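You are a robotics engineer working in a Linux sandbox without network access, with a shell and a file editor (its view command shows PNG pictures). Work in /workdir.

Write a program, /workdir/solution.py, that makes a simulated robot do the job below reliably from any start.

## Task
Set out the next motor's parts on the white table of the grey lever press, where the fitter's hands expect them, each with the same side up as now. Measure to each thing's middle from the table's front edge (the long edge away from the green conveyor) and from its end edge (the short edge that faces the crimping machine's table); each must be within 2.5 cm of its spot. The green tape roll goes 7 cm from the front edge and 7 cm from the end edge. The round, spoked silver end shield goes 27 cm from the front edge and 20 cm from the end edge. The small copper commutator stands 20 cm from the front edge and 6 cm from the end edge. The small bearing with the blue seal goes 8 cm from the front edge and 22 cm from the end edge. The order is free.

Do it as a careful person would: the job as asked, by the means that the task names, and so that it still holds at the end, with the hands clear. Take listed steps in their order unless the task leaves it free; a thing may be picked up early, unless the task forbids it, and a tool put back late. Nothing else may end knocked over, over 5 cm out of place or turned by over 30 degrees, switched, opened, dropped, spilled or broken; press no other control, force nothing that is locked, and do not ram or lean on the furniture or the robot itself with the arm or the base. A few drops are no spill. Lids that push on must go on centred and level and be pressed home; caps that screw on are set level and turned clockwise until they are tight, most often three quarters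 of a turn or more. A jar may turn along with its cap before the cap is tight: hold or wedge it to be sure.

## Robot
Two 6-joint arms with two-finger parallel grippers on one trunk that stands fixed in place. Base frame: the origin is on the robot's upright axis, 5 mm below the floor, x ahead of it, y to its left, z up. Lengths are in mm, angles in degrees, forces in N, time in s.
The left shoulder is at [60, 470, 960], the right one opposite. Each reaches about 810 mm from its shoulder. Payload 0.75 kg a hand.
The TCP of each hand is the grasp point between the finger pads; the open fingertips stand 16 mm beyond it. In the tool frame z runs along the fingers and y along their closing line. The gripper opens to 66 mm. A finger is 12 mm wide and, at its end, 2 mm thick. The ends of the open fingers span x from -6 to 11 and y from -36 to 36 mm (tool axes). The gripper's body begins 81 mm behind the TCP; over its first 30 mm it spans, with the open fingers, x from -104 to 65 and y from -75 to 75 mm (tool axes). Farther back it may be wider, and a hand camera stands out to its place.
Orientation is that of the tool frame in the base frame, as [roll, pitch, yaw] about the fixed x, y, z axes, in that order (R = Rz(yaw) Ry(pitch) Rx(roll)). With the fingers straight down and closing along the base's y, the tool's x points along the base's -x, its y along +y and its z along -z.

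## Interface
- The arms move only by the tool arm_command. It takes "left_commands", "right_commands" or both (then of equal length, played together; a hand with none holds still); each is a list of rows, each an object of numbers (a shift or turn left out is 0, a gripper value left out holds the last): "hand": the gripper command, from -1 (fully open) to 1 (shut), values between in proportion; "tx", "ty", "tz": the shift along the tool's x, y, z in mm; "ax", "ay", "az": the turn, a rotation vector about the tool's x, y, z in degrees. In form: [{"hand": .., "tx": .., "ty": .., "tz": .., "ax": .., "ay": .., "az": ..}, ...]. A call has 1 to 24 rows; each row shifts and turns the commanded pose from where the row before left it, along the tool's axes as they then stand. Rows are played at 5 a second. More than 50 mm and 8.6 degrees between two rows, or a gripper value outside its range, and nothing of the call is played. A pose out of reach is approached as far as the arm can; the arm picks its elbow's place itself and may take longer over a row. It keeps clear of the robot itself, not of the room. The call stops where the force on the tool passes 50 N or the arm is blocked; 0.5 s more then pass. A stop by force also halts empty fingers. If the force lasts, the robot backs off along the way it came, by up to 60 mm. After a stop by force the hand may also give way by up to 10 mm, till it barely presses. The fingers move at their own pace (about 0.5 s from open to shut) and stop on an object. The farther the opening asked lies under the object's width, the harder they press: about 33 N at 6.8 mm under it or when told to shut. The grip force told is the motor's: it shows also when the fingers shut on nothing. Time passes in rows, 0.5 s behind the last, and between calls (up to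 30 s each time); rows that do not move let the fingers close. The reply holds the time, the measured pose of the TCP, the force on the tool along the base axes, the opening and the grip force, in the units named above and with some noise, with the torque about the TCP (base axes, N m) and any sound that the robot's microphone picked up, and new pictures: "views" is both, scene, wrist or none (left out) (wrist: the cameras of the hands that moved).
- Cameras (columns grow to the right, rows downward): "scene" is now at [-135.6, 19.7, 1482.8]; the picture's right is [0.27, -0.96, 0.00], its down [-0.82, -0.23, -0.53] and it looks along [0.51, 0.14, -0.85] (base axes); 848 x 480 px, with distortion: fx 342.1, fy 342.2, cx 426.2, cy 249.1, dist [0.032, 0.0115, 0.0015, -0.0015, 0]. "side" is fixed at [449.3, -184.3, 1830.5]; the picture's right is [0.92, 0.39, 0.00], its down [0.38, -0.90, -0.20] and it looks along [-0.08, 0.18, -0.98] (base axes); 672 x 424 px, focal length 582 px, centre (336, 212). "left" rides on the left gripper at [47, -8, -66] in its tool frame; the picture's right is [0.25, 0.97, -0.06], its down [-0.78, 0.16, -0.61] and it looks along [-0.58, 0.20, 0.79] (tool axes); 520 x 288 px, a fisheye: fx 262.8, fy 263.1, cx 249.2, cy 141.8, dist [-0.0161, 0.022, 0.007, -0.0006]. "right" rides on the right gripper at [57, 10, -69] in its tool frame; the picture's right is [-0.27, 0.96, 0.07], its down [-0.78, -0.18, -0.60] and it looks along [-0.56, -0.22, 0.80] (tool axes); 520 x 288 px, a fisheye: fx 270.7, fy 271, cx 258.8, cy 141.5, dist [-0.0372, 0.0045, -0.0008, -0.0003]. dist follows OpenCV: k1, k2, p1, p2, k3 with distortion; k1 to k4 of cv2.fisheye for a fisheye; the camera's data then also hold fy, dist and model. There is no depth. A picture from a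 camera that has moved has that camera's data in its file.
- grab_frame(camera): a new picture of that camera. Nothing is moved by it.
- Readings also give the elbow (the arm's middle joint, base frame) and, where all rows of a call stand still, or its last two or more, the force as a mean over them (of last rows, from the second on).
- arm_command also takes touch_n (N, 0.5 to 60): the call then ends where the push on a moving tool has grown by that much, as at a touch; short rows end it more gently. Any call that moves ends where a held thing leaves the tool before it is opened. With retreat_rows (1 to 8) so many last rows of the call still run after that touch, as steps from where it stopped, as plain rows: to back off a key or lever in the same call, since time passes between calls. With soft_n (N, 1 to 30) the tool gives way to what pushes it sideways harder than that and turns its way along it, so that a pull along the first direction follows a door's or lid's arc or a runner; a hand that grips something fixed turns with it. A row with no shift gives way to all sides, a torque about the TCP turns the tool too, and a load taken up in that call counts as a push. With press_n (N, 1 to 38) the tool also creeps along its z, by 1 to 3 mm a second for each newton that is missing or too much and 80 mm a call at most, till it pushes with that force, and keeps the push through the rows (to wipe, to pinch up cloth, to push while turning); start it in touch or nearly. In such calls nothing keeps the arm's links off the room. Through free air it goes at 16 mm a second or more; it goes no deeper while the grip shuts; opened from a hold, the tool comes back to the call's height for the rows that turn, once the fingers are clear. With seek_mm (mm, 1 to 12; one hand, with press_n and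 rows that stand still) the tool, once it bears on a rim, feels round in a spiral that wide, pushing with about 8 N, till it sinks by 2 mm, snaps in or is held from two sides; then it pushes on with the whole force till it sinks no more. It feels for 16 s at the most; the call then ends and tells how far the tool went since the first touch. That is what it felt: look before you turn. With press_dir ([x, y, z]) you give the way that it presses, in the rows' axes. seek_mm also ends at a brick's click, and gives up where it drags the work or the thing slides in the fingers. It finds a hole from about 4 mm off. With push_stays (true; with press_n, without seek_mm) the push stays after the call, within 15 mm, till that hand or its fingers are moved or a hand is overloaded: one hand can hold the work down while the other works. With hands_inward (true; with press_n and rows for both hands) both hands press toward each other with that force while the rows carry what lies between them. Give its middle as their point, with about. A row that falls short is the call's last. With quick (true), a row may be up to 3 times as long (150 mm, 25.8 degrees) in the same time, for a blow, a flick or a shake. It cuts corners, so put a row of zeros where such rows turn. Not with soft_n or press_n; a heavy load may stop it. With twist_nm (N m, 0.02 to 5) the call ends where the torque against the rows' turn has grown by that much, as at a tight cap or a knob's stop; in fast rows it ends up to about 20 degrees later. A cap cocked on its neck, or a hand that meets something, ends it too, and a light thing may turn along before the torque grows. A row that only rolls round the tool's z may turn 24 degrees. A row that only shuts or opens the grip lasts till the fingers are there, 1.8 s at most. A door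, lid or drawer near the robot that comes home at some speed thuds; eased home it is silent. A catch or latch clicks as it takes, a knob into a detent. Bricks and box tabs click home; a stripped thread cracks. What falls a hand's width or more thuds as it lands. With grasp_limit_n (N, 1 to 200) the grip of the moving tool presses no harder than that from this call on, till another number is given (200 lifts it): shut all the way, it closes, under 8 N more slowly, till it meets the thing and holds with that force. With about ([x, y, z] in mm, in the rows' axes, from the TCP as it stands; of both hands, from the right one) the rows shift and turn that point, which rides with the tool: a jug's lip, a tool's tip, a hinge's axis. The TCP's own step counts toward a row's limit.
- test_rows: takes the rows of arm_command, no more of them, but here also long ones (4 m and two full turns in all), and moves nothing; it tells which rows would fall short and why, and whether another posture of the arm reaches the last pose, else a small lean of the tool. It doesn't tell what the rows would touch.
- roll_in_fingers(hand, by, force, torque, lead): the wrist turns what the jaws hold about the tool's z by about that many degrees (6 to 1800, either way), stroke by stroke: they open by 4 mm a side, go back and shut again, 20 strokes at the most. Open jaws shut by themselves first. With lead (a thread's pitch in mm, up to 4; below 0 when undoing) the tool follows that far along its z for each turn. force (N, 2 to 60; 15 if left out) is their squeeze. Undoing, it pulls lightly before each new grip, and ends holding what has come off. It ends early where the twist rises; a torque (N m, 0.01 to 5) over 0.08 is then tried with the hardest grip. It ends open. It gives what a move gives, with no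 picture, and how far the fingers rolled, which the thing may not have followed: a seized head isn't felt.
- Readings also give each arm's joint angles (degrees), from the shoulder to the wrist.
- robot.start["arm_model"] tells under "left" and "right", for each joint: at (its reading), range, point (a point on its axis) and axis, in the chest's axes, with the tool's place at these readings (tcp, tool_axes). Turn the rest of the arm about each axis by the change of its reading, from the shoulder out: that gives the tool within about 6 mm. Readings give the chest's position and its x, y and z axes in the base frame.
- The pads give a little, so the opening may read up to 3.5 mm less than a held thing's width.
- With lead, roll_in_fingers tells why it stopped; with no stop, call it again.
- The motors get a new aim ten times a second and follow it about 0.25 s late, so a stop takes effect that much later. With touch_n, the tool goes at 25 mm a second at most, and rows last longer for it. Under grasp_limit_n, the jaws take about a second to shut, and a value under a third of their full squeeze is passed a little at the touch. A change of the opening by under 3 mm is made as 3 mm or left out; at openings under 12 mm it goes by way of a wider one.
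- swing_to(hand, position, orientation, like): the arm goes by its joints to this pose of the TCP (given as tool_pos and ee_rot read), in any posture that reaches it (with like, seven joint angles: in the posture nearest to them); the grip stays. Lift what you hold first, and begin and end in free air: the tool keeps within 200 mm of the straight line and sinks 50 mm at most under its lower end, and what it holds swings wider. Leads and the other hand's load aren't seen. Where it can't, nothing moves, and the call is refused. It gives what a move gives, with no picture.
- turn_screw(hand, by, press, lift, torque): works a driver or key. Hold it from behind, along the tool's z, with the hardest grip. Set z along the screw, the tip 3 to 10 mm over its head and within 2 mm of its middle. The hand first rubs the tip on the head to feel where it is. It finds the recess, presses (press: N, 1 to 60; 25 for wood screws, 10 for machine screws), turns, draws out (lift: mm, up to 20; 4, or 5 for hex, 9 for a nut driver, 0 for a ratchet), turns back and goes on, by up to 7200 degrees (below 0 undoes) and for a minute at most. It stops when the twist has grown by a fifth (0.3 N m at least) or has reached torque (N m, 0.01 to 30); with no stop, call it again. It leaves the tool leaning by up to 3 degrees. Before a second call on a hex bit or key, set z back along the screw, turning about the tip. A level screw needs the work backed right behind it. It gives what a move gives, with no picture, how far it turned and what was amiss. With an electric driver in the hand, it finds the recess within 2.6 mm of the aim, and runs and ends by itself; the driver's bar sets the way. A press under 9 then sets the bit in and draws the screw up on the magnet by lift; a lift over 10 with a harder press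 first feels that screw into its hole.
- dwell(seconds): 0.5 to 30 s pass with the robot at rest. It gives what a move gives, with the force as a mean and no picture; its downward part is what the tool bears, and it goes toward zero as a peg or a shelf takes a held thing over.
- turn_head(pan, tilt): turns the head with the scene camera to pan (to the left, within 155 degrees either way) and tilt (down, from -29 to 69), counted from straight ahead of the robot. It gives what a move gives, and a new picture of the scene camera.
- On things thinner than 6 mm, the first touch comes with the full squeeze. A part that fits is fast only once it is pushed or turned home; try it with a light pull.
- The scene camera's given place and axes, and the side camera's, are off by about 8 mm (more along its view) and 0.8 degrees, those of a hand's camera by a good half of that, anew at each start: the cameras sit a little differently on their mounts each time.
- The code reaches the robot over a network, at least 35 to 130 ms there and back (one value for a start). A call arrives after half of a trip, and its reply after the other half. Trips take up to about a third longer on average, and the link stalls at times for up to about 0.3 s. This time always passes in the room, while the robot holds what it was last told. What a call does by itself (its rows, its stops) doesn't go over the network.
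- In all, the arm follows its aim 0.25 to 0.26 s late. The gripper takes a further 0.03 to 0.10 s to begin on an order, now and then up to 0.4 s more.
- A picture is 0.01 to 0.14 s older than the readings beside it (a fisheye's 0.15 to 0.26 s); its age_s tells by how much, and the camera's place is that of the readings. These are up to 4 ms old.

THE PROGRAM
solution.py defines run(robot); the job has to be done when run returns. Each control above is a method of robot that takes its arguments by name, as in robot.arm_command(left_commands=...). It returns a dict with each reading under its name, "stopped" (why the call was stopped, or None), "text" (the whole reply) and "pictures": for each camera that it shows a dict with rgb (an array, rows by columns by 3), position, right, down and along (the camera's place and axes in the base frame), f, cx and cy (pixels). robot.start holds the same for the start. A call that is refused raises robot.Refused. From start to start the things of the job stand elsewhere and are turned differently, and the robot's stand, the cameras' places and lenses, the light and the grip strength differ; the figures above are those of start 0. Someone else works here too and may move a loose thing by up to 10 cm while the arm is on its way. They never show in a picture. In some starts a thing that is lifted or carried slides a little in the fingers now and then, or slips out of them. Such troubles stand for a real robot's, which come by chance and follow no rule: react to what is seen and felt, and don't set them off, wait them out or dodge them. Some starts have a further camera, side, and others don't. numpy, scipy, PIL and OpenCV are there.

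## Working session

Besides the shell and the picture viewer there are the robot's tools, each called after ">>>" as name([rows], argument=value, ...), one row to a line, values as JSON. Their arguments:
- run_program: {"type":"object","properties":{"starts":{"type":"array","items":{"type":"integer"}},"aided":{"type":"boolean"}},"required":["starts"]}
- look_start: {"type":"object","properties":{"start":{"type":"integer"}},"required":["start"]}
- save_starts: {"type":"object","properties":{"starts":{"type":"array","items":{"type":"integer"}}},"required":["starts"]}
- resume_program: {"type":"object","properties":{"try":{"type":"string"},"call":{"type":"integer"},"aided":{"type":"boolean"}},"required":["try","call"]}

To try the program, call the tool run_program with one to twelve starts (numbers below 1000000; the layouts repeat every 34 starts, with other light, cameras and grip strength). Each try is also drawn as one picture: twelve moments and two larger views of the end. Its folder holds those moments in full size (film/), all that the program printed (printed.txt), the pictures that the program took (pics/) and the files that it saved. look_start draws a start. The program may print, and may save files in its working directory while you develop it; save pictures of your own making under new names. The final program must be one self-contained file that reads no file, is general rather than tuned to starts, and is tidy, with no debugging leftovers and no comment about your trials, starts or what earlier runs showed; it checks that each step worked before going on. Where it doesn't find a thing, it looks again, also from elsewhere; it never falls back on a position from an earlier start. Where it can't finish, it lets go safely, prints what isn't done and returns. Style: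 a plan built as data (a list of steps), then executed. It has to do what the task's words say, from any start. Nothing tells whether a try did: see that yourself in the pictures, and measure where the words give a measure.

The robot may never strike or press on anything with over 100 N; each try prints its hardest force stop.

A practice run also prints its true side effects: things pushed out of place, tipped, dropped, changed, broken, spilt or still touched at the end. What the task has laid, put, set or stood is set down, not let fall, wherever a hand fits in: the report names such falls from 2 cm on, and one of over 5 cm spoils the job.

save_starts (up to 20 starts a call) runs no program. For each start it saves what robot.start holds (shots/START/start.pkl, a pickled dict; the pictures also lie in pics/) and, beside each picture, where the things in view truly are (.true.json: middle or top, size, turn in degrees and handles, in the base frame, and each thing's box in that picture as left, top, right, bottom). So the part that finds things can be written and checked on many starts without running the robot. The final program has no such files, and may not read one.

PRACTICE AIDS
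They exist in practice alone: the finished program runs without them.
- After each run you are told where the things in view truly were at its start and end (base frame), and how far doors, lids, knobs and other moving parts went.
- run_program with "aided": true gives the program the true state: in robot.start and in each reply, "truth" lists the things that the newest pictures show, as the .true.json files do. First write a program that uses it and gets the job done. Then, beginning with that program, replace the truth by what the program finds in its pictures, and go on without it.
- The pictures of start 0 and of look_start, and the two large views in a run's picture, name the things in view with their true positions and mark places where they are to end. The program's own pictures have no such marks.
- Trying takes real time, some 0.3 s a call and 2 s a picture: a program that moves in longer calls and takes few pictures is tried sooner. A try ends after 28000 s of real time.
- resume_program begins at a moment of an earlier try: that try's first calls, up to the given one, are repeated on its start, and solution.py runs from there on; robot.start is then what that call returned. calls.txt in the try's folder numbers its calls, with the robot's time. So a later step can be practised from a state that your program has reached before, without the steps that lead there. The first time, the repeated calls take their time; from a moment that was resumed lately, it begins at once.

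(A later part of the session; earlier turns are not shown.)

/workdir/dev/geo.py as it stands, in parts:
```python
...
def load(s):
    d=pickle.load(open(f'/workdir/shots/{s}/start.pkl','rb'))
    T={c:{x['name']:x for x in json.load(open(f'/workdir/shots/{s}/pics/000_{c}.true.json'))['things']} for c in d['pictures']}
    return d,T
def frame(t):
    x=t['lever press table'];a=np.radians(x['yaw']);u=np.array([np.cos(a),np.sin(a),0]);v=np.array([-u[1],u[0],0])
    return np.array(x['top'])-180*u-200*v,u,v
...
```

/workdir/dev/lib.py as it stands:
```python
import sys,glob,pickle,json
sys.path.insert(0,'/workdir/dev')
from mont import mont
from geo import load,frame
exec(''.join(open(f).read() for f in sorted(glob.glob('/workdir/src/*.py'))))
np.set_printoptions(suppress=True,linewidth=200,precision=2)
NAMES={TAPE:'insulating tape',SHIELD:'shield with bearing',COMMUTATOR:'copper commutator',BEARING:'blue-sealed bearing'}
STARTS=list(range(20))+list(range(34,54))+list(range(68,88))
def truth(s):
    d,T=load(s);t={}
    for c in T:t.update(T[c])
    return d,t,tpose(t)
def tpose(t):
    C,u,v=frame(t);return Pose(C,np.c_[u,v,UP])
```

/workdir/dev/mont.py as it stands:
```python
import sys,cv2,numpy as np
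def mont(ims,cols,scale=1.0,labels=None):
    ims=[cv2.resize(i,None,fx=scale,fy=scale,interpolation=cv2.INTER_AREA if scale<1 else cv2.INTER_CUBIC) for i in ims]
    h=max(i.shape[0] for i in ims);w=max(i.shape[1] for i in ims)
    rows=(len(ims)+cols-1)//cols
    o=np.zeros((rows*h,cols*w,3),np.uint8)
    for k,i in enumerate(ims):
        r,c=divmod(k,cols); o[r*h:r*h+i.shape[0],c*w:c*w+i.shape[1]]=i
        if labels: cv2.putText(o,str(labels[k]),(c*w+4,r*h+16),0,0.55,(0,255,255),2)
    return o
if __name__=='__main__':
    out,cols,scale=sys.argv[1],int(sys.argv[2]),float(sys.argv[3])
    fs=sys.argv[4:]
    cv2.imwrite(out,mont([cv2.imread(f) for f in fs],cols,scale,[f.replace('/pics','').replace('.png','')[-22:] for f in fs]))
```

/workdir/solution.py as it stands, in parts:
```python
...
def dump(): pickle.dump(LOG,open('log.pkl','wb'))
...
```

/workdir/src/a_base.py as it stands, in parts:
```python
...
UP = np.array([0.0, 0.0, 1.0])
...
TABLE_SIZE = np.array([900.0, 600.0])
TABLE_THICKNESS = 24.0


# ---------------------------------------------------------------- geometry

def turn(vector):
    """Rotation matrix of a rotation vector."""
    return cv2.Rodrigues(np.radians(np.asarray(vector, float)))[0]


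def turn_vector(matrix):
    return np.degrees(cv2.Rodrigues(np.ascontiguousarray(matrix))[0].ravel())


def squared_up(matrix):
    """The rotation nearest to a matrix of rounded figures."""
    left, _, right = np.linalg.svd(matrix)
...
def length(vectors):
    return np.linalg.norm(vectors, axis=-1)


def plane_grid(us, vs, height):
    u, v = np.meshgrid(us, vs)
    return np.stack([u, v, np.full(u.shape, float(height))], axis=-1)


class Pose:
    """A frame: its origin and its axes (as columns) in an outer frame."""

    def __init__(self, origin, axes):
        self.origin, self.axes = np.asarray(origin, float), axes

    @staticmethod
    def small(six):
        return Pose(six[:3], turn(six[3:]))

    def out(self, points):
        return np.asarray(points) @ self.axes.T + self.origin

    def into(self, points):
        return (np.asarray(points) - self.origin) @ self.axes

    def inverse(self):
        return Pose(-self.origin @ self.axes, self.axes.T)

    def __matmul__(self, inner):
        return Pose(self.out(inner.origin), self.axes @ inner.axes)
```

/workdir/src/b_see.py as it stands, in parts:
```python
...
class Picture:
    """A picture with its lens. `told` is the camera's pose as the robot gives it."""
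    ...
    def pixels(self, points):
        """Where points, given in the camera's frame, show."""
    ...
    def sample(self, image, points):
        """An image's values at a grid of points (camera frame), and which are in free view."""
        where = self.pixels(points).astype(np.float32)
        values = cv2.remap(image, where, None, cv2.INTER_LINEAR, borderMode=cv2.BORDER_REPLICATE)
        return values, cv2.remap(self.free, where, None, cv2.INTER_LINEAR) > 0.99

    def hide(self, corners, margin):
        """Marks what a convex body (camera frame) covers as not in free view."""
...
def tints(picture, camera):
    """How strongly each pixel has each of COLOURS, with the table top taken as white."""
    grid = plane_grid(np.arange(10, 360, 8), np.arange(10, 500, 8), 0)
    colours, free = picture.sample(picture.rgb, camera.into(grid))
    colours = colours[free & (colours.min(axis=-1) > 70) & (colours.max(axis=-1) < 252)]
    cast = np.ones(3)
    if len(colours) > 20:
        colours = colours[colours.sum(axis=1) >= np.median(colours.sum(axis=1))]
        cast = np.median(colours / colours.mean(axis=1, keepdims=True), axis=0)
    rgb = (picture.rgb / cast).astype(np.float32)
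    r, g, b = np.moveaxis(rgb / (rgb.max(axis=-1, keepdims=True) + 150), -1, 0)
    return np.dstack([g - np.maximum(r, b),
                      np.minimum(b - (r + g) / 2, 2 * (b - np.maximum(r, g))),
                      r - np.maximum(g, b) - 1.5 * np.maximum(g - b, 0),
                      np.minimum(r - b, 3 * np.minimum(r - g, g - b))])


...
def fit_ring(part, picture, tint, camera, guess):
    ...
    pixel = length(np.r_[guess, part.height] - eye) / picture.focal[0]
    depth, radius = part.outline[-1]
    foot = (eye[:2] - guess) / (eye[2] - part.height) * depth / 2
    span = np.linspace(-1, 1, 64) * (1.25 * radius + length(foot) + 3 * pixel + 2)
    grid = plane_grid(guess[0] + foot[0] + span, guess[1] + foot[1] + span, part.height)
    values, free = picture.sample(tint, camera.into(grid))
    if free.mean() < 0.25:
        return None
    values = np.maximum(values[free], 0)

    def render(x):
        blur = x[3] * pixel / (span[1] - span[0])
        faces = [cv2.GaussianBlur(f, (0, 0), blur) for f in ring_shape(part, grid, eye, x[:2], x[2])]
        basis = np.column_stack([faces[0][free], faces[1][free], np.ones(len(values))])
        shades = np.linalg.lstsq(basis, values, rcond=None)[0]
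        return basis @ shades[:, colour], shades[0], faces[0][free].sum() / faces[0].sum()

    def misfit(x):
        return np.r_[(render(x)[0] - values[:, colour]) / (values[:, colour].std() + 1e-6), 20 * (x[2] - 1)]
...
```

View /workdir/dev/m1.png

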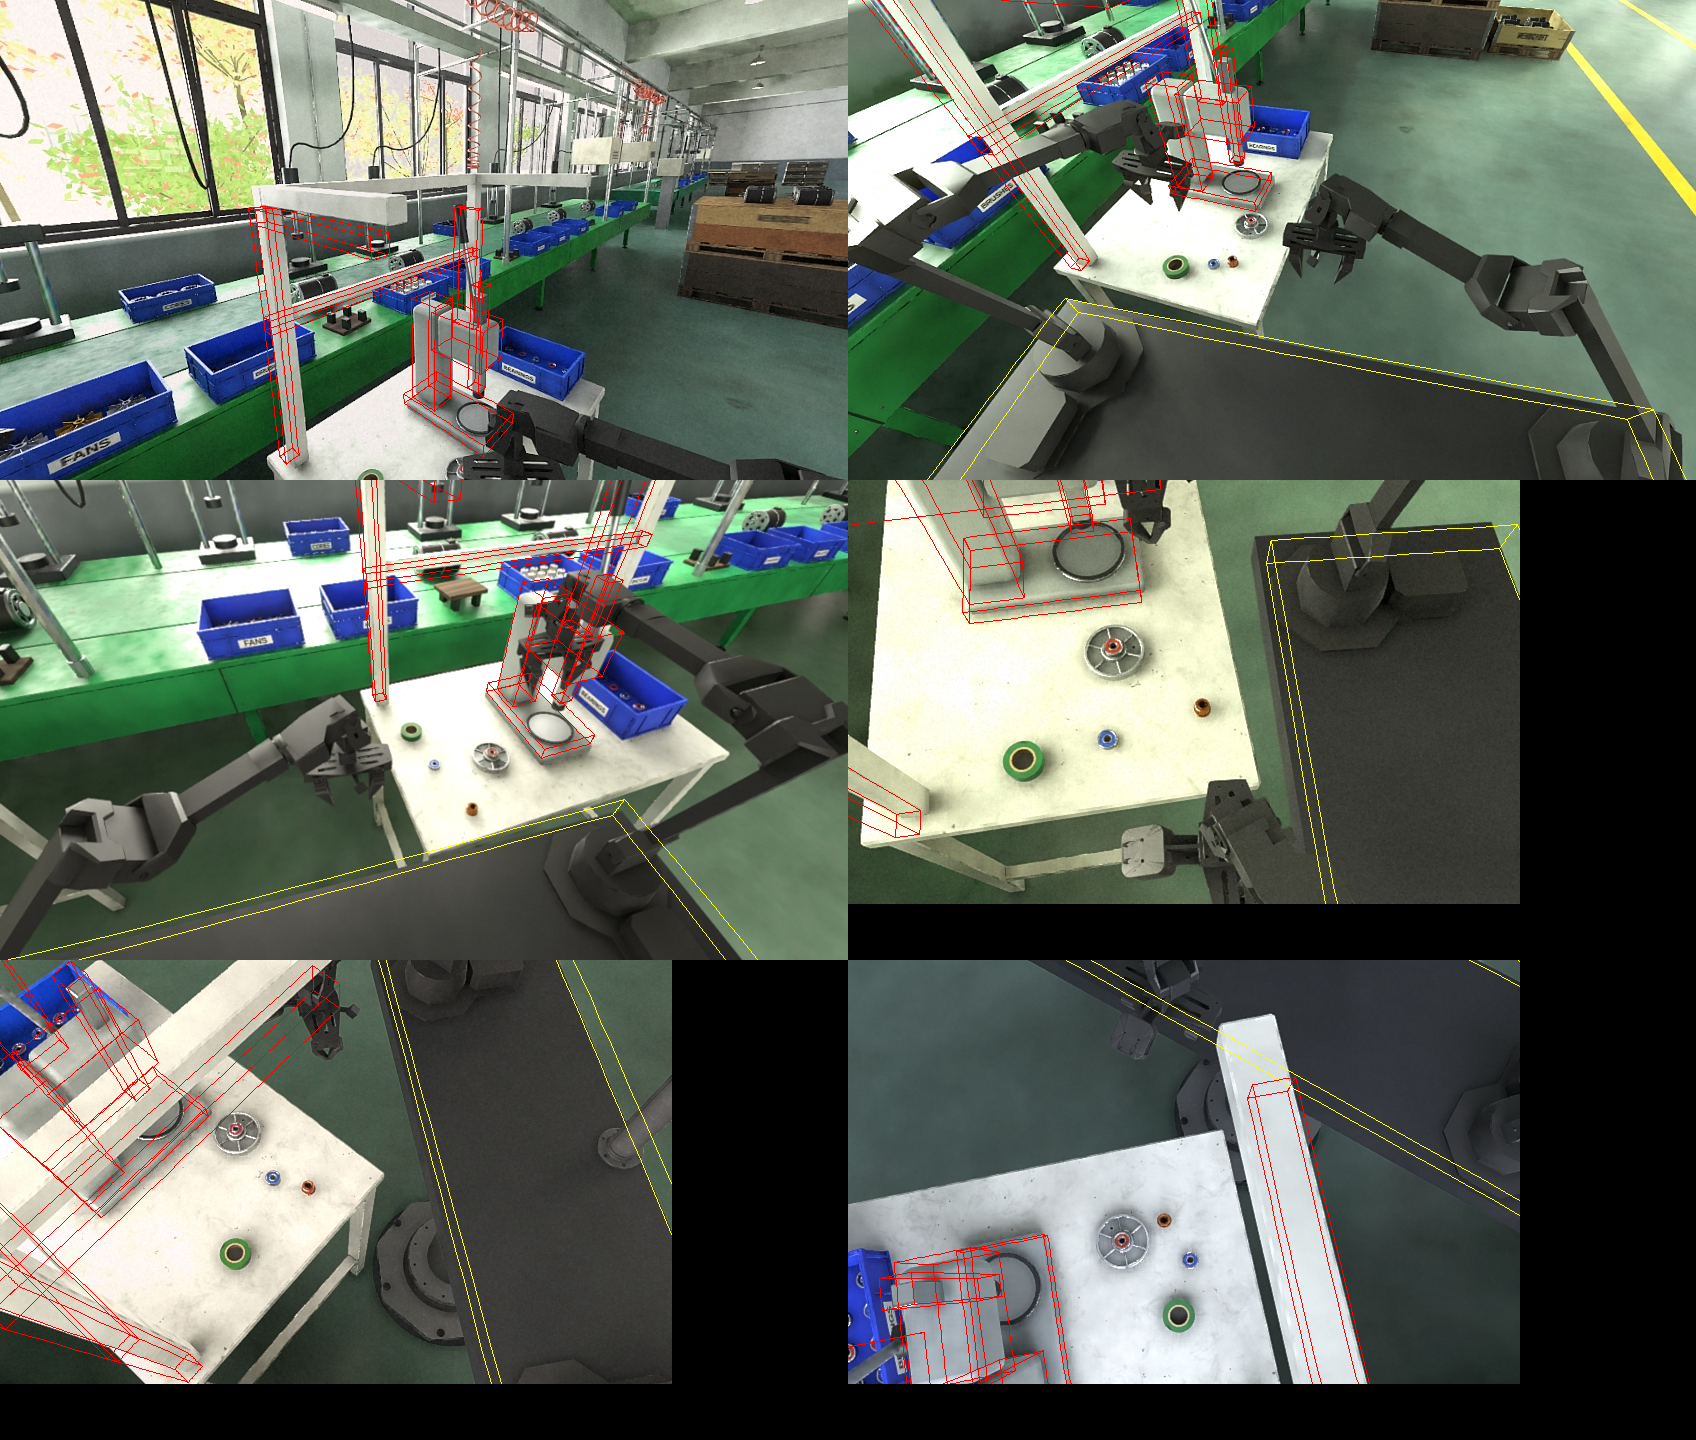

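```bash
cd /workdir && python3 - <<'E'
s=open('src/b_see.py').read()
s=s.replace("np.dstack([g - np.maximum(r, b),","np.dstack([np.minimum(g - (r + b) / 2, 2 * (g - np.maximum(r, b))),")
s=s.replace('''        shades = np.linalg.lstsq(basis, values, rcond=None)[0]
''','''        shades = np.linalg.solve(basis.T @ basis + alike, basis.T @ values)
''').replace('''    values = np.maximum(values[free], 0)
''','''    values = np.maximum(values[free], 0)
    alike = 100 * np.outer([1, -1, 0], [1, -1, 0]) + np.eye(3)
''')
s+='''def find_table(picture):
    """The rough pose of the white table in the base frame; None if it doesn't show."""
    step, (long, short) = 15.0, TABLE_SIZE
    span = np.arange(-1400, 1400, step)
    flat = plane_grid(span, span, WORK_HEIGHT)
    colours, free = picture.sample(picture.rgb, picture.told.into(flat))
    white = np.percentile(colours.min(axis=-1)[free & (length(flat[..., :2]) < 1000)], 90)
    size = np.round(TABLE_SIZE / step).astype(int)
    best = (0.35 * size.prod(), None)
    for yaw in range(0, 180, 2):
        axes = turn(UP * yaw)
        colours, free = picture.sample(picture.rgb, picture.told.into(flat @ axes.T))
        light = np.where(free, np.clip(colours.min(axis=-1) / white * 5 - 2.7, -1, 1), 0)
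        inner, outer = (cv2.boxFilter(light, -1, tuple(size + rim), normalize=False) for rim in (0, 6))
        score = np.where(length(flat[..., :2]) < 1100, inner - 2 * (outer - inner), 0)
        if score.max() > best[0]:
            best = (score.max(), Pose(axes @ flat[np.unravel_index(score.argmax(), score.shape)], axes))
    if best[1] is None:
        return None

    def green_behind(table):
        strip = plane_grid(np.arange(-300, long, 20), np.arange(short + 40, short + 340, 20), 0)
        colours, free = picture.sample(picture.rgb, picture.told.into(table.out(strip)))
        return np.sum(free & (colours[..., 1] > 1.6 * colours[..., ::2].max(axis=-1)))

    corner = Pose([-long / 2, -short / 2, 0], np.eye(3))
    return max((best[1] @ Pose.small([0, 0, 0, 0, 0, half]) @ corner for half in (0, 180)), key=green_behind)


def steepest_fall(picture, image, points, smoothing):
    """Where the image darkens most along each row of points (camera frame), and if that is clear."""
    values, free = picture.sample(image, points)
    slope = -gaussian_filter1d(values, smoothing, axis=1, order=1, mode="nearest")
    rows, last = np.arange(len(points)), points.shape[1] - 1
    at = np.where(free, slope, 0).argmax(axis=1)
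    before, after = (np.clip(at + int(side * 2.5 * smoothing), 0, last) for side in (-1, 1))
    clear = ((at > 1) & (at < last - 1) & free[rows, before] & free[rows, after]
             & (values[rows, before] > 90) & (values[rows, after] < 0.62 * values[rows, before]))
    return points[rows, at], clear


def find_edges(picture, camera, size, reach):
    """Rays (camera frame) to the table's outline, per edge: (axis, 0 or 1 for its side, height, rays)."""
    edges = []
    for axis, side in ((0, 0), (1, 0), (0, 1), (1, 1)):
        outward = 2 * side - 1
        flank_shows = (camera.origin[axis] - side * size[axis]) * outward > 0
        height = -TABLE_THICKNESS / 2 * flank_shows
        grid = plane_grid(side * size[axis] + outward * np.arange(-reach, reach, 0.5),
                          np.arange(15, size[1 - axis] - 10, 10), height)
        grid = grid[..., [1, 0, 2]] if axis else grid
        middle = grid[:, grid.shape[1] // 2]
        steep = camera.origin[2] > 0.45 * length(middle - camera.origin)
        flank = abs(camera.origin[axis] - side * size[axis]) / camera.origin[2] * -height
        smoothing = 2 * np.hypot(1.3 * camera.origin[2] / picture.focal[0], flank)
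        rays, clear = steepest_fall(picture, picture.rgb[..., 0], camera.into(grid), smoothing)
        clear &= steep
        sight = middle[:, None] + (camera.origin - middle[:, None]) * np.linspace(0, 1, 60)[:, None]
        clear &= box_distance(sight, FIXTURES).min(axis=1) > reach / 2 + 5
        if clear.sum() >= 5:
            edges.append((axis, side, height, rays[clear]))
    return edges


'''
open('src/b_see.py','w').write(s)
s=open('src/a_base.py').read()
s=s.replace('''TABLE_THICKNESS = 24.0
''','''TABLE_THICKNESS = 24.0
WORK_HEIGHT = 780.0  # of a usual bench; only where the search for the table begins

# What stands on the table, as boxes in table coordinates.
FIXTURES = np.array([
    [(370, 140, 0), (530, 440, 35)],      # the press's foot,
    [(405, 345, 0), (495, 440, 350)],     # column,
    [(400, 175, 210), (500, 350, 335)],   # head,
    [(430, 200, 120), (470, 240, 440)],   # ram
    [(495, 260, 270), (530, 360, 640)],   # and lever
    [(15, 500, 0), (60, 545, 730)],       # the frame's post,
    [(15, 500, 360), (885, 545, 405)],    # rail
    [(15, 100, 680), (60, 545, 730)],     # and overhead bar
], float)
TRUNK = np.array([[(-250, -575, 820), (163, 575, 882)]], float)  # base frame
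''')
s=s.replace('''class Pose:''','''def box_distance(points, boxes):
    """Distance from each point to the nearest of the boxes."""
    points = np.asarray(points)[..., None, :]
    return length(np.maximum(np.maximum(boxes[:, 0] - points, points - boxes[:, 1]), 0)).min(axis=-1)


class Pose:''')
open('src/a_base.py','w').write(s)
E
cat > dev/t3.py <<'E'
exec(open('/workdir/dev/lib.py').read())
import itertools,time
E=[];t0=time.time()
for s in STARTS:
    d,t,TP=truth(s)
    pic=Picture(d['pictures']['scene']);pic.hide(pic.told.into(np.array(list(itertools.product(*TRUNK[0].T)))),8)
    T=find_table(pic)
    if T is None: print(s,'none');continue
    D=TP.inverse()@T;E.append(np.r_[D.origin[:2],turn_vector(D.axes)[2]])
    if length(E[-1][:2])>35 or abs(E[-1][2])>3: print(s,E[-1])
print(np.mean(E,0),np.std(E,0),(time.time()-t0)/60)
# finger close-ups
ims=[]
for s,h in [(12,'left'),(17,'left'),(8,'left'),(5,'right'),(14,'right'),(39,'right')]:
    d,t,TP=truth(s);pic=Picture(d['pictures'][h])
    from scipy.spatial.transform import Rotation as Rot
    tool=Pose(d[h+'_tool_pos'],Rot.from_euler('xyz',d[h+'_ee_rot'],degrees=True).as_matrix());m=tool.inverse()@pic.told
    im=cv2.resize((255*(pic.rgb/255)**0.6).astype(np.uint8)[...,::-1],None,fx=1.7,fy=1.7,interpolation=cv2.INTER_CUBIC)
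    for sg in(-1,1):
        for z in (16,0,-20,-40):
            P=np.array([[x,sg*33,z] for x in(-18,-12,-6,0,6,12,18)]);q=(pic.pixels(m.into(P))+.5)*1.7-.5
            for i,a in enumerate(q): cv2.circle(im,tuple(a.round().astype(int)),2,(0,0,255) if i!=3 else (0,255,255),-1)
    ims.append(im)
cv2.imwrite('dev/m1.png',mont(ims[:2]+ims[3:5],2))
E
python3 dev/t3.py
```

```text
0 [-37.32  -8.35   0.  ]
2 [ 13.3  -63.19  14.  ]
3 [-12.91 -33.46  -1.  ]
7 [ -2.27 -20.44   4.  ]
9 [ 13.03 -56.57  12.  ]
11 [ 41.6  -89.87  17.  ]
12 [-251.65  343.07  -42.  ]
14 [-50.5  -20.69  -2.  ]
15 [  1.22 -55.33  10.  ]
17 [-36.62  -3.39  -1.  ]
34 [  3.04 -22.56   8.  ]
35 [-115.29  -36.07    0.  ]
36 [ 27.85 -59.56  14.  ]
38 [  2.4  -58.55  10.  ]
39 [-51.  -8.   0.]
40 [  70.96 -140.98   20.  ]
42 [-148.56   -3.22   -1.  ]
43 [ 20.5  -54.15  16.  ]
45 [  74.89 -146.58   19.  ]
46 [-225.95   -7.91   -2.  ]
47 [-42.07  -9.76  -2.  ]
49 [ 70.3 -63.2  20. ]
50 [-99.81  27.54  -3.  ]
51 [-111.87  -17.08   -1.  ]
52 none
53 none
68 [ 39.11 -40.07  16.  ]
69 [-40.29  -6.07   0.  ]
70 none
74 [-42.43 -13.57   0.  ]
75 [  58.   -135.33   20.  ]
76 [-178.55   -2.69   -1.  ]
77 [  0.85 -51.04  10.  ]
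80 [-194.92   21.03   -2.  ]
82 [-65.49 -20.16  -2.  ]
83 [-17.8  -51.74   4.  ]
85 [-187.15   42.29  -11.  ]
87 [-37.93   1.53  -3.  ]
[-31.61 -19.21   2.54] [68.65 60.55  9.25] 0.3827292760213216
```

View /workdir/dev/m1.png

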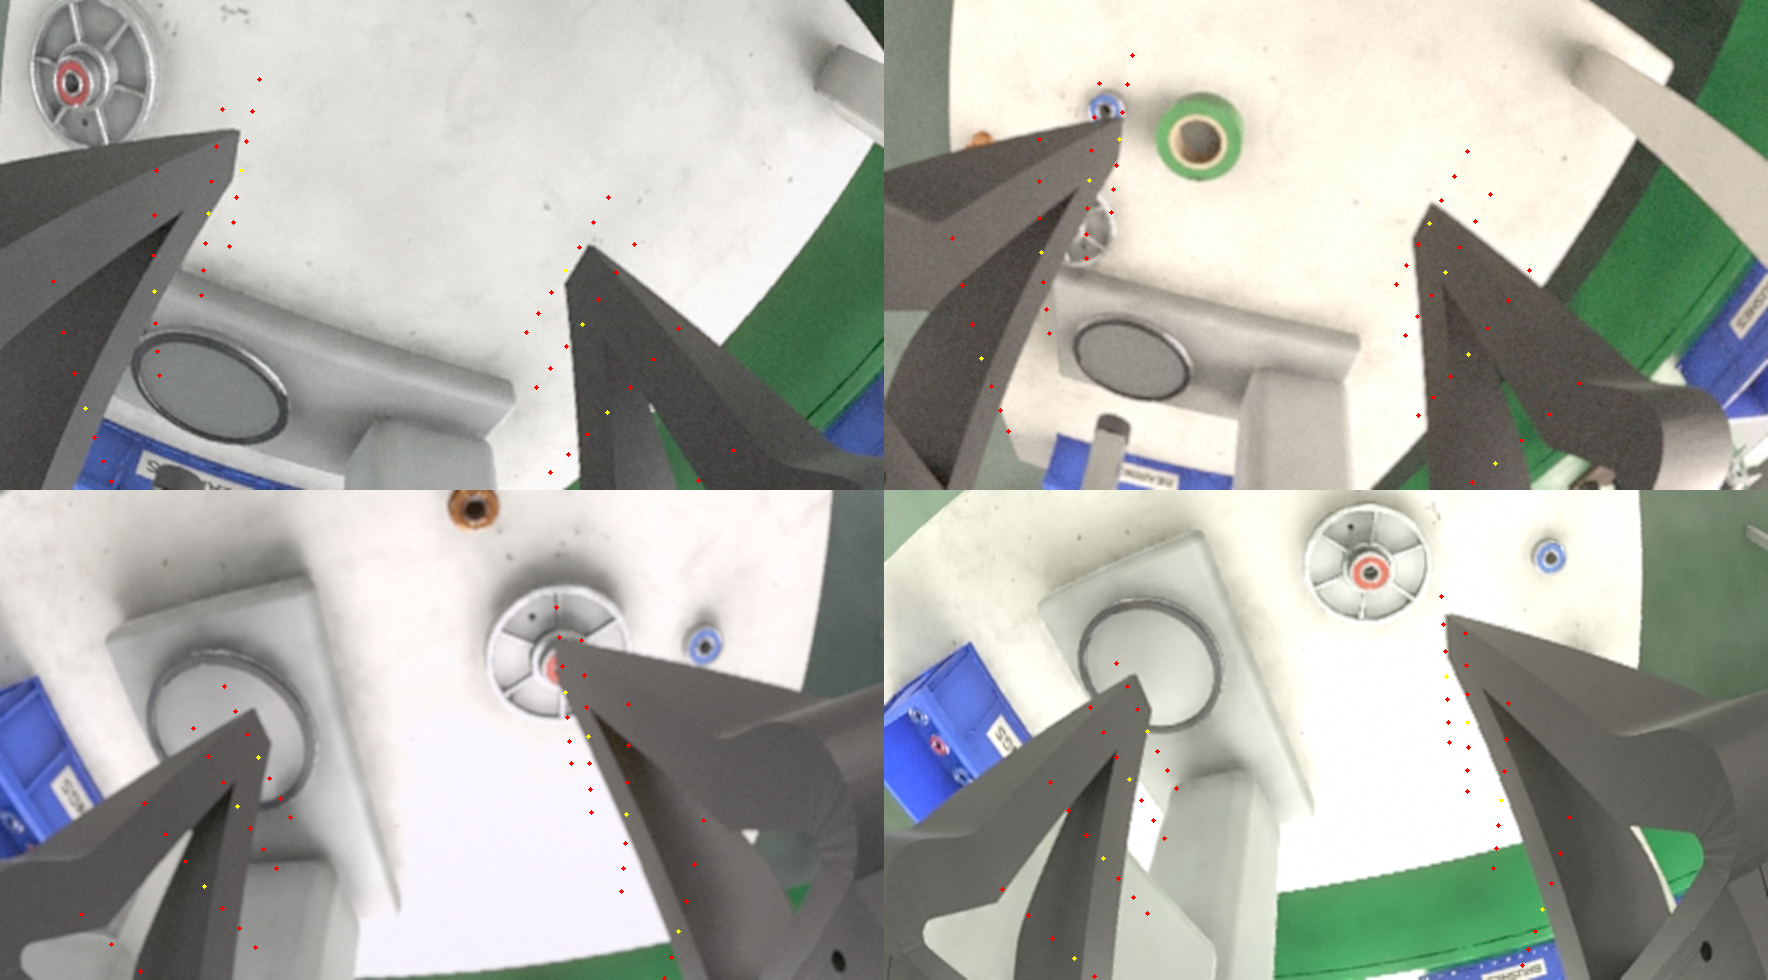

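```bash
cd /workdir && cat > src/c_arm.py <<'E'
# ---------------------------------------------------------------- arms

FULL_OPENING = 66.0
TIP = np.array([2.7, 0.0, 16.0])  # middle of the fingers' ends, tool frame

# The gripper's body as balls (x, y, z, radius) in the tool frame.
GRIPPER = np.array([(0, y, -96, 24) for y in (-56, -28, 0, 28, 56)]
                   + [(52, -12, -70, 18), (52, 12, -70, 18), (30, 0, -88, 16), (-45, 0, -135, 25),
                      (-88, 0, -122, 33), (0, 0, -135, 35), (0, 0, -170, 35)], float)


def finger_balls(opening):
    """Both fingers as balls (x, y, z, radius) in the tool frame."""
    return np.array([(TIP[0] + x * (3 + back / 8), side * (opening / 2 + thick), TIP[2] - back, thick)
                     for back, thick in ((1, 1), (8, 2.5), (16, 4.5), (26, 7), (40, 11), (58, 15), (78, 19))
                     for x in (-1, 1) for side in (-1, 1)])


class Stopped(Exception):
    """A move was cut short."""


class Arm:
    """One arm, driven in joint space. Its aim leads each joint by that joint's sag and friction."""

    def __init__(self, robot, side):
        self.robot, self.side = robot, side
        model = robot.start["arm_model"][side]
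        points = np.array(model["point"])
        self.shoulder = points[1] + robot.start["chest position"]
        self.links = length(np.diff([points[1], points[3], points[5], model["tcp"]], axis=0))
        self.mirror = np.array([-1, 1, 1, -1, 1, -1]) if side == "left" else np.ones(6)
        upper = turn(-UP * model["at"][0] * self.mirror[0]) @ (points[3] - points[1])
        self.crook = np.degrees(np.arctan2(upper[0], upper[2])) - model["at"][1]
        self.limits = np.delete(model["range"], 2, axis=0) + [4, -4]
        self.limits[2, 0] = self.crook + 8
        self.limits[4, 0] = 10
        self.friction = np.array([0.1, 1.0, 0.5, 0.2, 0.2, 0.3])
        self.read(robot.start)
        self.aim = self.joints + self.sag(self.joints)

    def read(self, reply):
        roll, pitch, yaw = reply[self.side + "_ee_rot"]
        axes = turn([0, 0, yaw]) @ turn([0, pitch, 0]) @ turn([roll, 0, 0])
        self.tool = Pose(reply[self.side + "_tool_pos"], axes)
        self.joints = np.delete(reply[self.side + "_joint angles"], 2) * self.mirror
        self.opening = reply[self.side + "_width"]

    def chain(self, joints):
        """The elbow's place, the wrist's place and the tool's pose at these joint angles."""
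        waist = turn(UP * joints[0])
        elbow = self.shoulder + self.links[0] * (waist @ turn([0, joints[1] + self.crook, 0]))[:, 2]
        forearm = waist @ turn([0, joints[1] + joints[2], 0])
        wrist = elbow + self.links[1] * forearm[:, 2]
        axes = forearm @ turn(UP * joints[3]) @ turn([0, joints[4], 0]) @ turn(UP * joints[5])
        return elbow, wrist, Pose(wrist + self.links[2] * axes[:, 2], axes)

    def solve(self, tool):
        """Joint angles for a pose of the tool, elbow up; None if it is out of reach."""
        x, y, z = tool.origin - self.links[2] * tool.axes[:, 2] - self.shoulder
        span, (upper, lower) = length([x, y, z]), self.links[:2]
        if not 80 < span < upper + lower:
            return None
        lift = np.arctan2(np.hypot(x, y), z) - np.arccos((span ** 2 + upper ** 2 - lower ** 2) / (2 * span * upper))
        bend = np.arccos((span ** 2 - upper ** 2 - lower ** 2) / (2 * upper * lower))
        first = np.degrees([np.arctan2(y, x), lift, bend]) + [0, -self.crook, self.crook]
        rest = (turn(UP * first[0]) @ turn([0, first[1] + first[2], 0])).T @ tool.axes
        joints = np.r_[first, np.degrees([np.arctan2(rest[1, 2], rest[0, 2]), np.arccos(min(rest[2, 2], 1)),
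                                          np.arctan2(rest[2, 1], -rest[2, 0])])]
        return joints if self.slack(joints).min() >= 0 else None

    def slack(self, joints):
        return np.minimum(joints - self.limits[:, 0], self.limits[:, 1] - joints)

    def link_balls(self, joints):
        """Upper arm and forearm as balls (x, y, z, radius) in the base frame."""
        elbow, wrist, _ = self.chain(joints)
        centres = np.vstack([np.linspace(self.shoulder, elbow, 7)[1:], np.linspace(elbow, wrist, 8)[1:]])
        return np.c_[centres, np.full(len(centres), 42.0)]

    def sag(self, joints):
        forearm = np.sin(np.radians(joints[1] + joints[2]))
        upper = np.sin(np.radians(joints[1] + self.crook))
        return -np.array([0, 0.45 * upper + 0.45 * forearm, 1.0 * forearm, 0, 0, 0])

    def command(self, rows, **options):
        reply = self.robot.arm_command(**{self.side + "_commands": rows}, **options)
        self.read(reply)
        return reply["stopped"]

    def grip(self, opening):
        self.command([{"hand": float(np.clip(1 - 2 * opening / FULL_OPENING, -1, 1))}, {"tz": 0.0}])

    def rows_between(self, start, end):
        """The fewest rows that take the aim from one set of joint angles to another."""
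        for count in range(1, 100):
            poses = [self.chain(joints)[2] for joints in np.linspace(start, end, count + 1)]
            steps = [a.inverse() @ b for a, b in zip(poses, poses[1:])]
            steps = np.array([np.r_[s.origin, turn_vector(s.axes)] for s in steps])
            if length(steps[:, :3]).max() < 40 and length(steps[:, 3:]).max() < 8.4:
                break
        return [dict(zip(("tx", "ty", "tz", "ax", "ay", "az"), step.tolist())) for step in steps]

    def follow(self, path):
        """Moves through a list of joint angles."""
        rows, last = [], self.joints
        lead = np.clip(self.aim - last - self.sag(last), -self.friction, self.friction)
        for joints in path:
            lead = np.clip(lead + 8 * (joints - last), -self.friction, self.friction)
            aim = joints + self.sag(joints) + lead
            rows += self.rows_between(self.aim, aim)
            self.aim, last = aim, joints
        rows.append({"tz": 0.0})
        before, stopped = self.joints, None
        while rows and not stopped:
            stopped, rows = self.command(rows[:24]), rows[24:]
        if stopped:
            raise Stopped(stopped)


E
cat > dev/rec.py <<'E'
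import pickle
class Rec:
    def __init__(s,r):
        s.r=r;s.start=r.start;s.Refused=r.Refused;s.log=[('start',{},r.start)]
    def __getattr__(s,n):
        def f(**kw):
            o=getattr(s.r,n)(**kw);s.log.append((n,kw,o));return o
        return f
_run=run
def run(robot):
    np.set_printoptions(suppress=True,linewidth=200,precision=1)
    r=Rec(robot)
    try:_run(r)
    finally: pickle.dump(r.log,open('log.pkl','wb'))
E
cat > dev/e2.py <<'E'
def run(robot):
    from scipy.spatial.transform import Rotation as Rot
    T={x['name']:x for x in robot.start['truth']}
    zt=T['lever press table']['top'][2]
    def orient(az,tilt):
        return turn(UP*az)@turn([0,-tilt,0])@np.diag([1.,-1,-1])
    for side,off in (('right',25),('left',-25)):
        a=Arm(robot,side)
        def pose(x,y,h,tilt,o=off):
            az=np.degrees(np.arctan2(y-a.shoulder[1],x-a.shoulder[0]))+o
            return Pose([x,y,zt+h],orient(az,tilt))
        def show(tag,P):
            print(f'{side} {tag:8} q',a.joints,'aim-q',(a.aim-a.joints).round(2).tolist(),'err',a.tool.origin-P.origin)
        def go(tag,P,n=4,snap=False):
            q=a.solve(P);a.follow(np.linspace(a.joints,q,n+1)[1:]);show(tag,P)
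            if snap: robot.grab_frame(camera=side)
        sy=np.sign(a.shoulder[1])
        P=pose(330,sy*330,230,10);go('in',P,25)
        c=a.chain(a.aim)[2]
        a.read(robot.swing_to(hand=side,position=c.origin.tolist(),orientation=Rot.from_matrix(c.axes).as_euler('xyz',degrees=True).tolist()));show('swing',P)
        for x,y,t in ((330,sy*330,10),(420,sy*120,20),(520,sy*20,35)):
            for h in (170,140,170,140): go(f'h{h}',pose(x,y,h,t))
        for x,y,h,t,o in ((470,20,220,30,off),(470,20,150,30,off),(470,20,100,30,off),(470,20,150,30,off),(470,20,150,42,off),(430,sy*20,150,12,off),(430,sy*20,150,20,2.5*off),(530,sy*30,150,35,off),(530,sy*30,100,35,off),(400,sy*40,120,30,off)):
            go('look',pose(x,y,h,t,o),snap=True)
        go('park',pose(280,sy*470,260,0),15)
    robot.turn_head(pan=0,tilt=45)
E
cat src/a_base.py src/c_arm.py dev/e2.py dev/rec.py > solution.py; python3 - <<'E'
exec(open('/workdir/dev/lib.py').read())
class R: pass
for s in (0,5,12):
    R.start=load(s)[0]
    for h in('left','right'):
        a=Arm(R,h);print(a.crook,a.links,a.joints,a.solve(a.tool),a.chain(a.joints)[2].origin-a.tool.origin)
E
```

```text
11.223975325931022 [305.87 300.01 199.72] [44.6  2.9 97.7 -0.  81.4 44.7] [44.61  2.9  97.72 -0.01 81.35 44.59] [-0.05 -0.03  0.14]
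11.23214521747196 [305.83 300.01 199.82] [51.8 16.3 81.4  0.  83.2 51.6] [51.74 16.38 81.3   0.04 83.24 51.63] [-0.46 -0.03  0.1 ]
11.228048003976305 [305.84 300.   199.73] [-66.9  55.6  22.4  -0.  102.9 -66.8] [-66.91  56.    21.67  -0.02 103.31 -66.91] [0.11 0.25 0.32]
11.222467849329467 [305.84 299.98 199.71] [  2.8 -17.3 120.    0.   78.    3. ] [  2.73 -17.35 119.96   0.03  77.99   3.02] [-0.18  0.19 -0.43]
11.218030731971924 [305.81 300.02 199.7 ] [ -4.5  -6.6 114.4  -0.1  72.5  -4.3] [ -4.58  -6.56 114.38  -0.02  72.48  -4.38] [-0.15  0.21  0.1 ]
11.227675305372827 [305.91 299.95 199.74] [64.9 40.9 49.3  0.  91.  64.7] [64.84 40.88 49.31 -0.07 90.89 64.73] [-0.9   0.01 -0.14]
```

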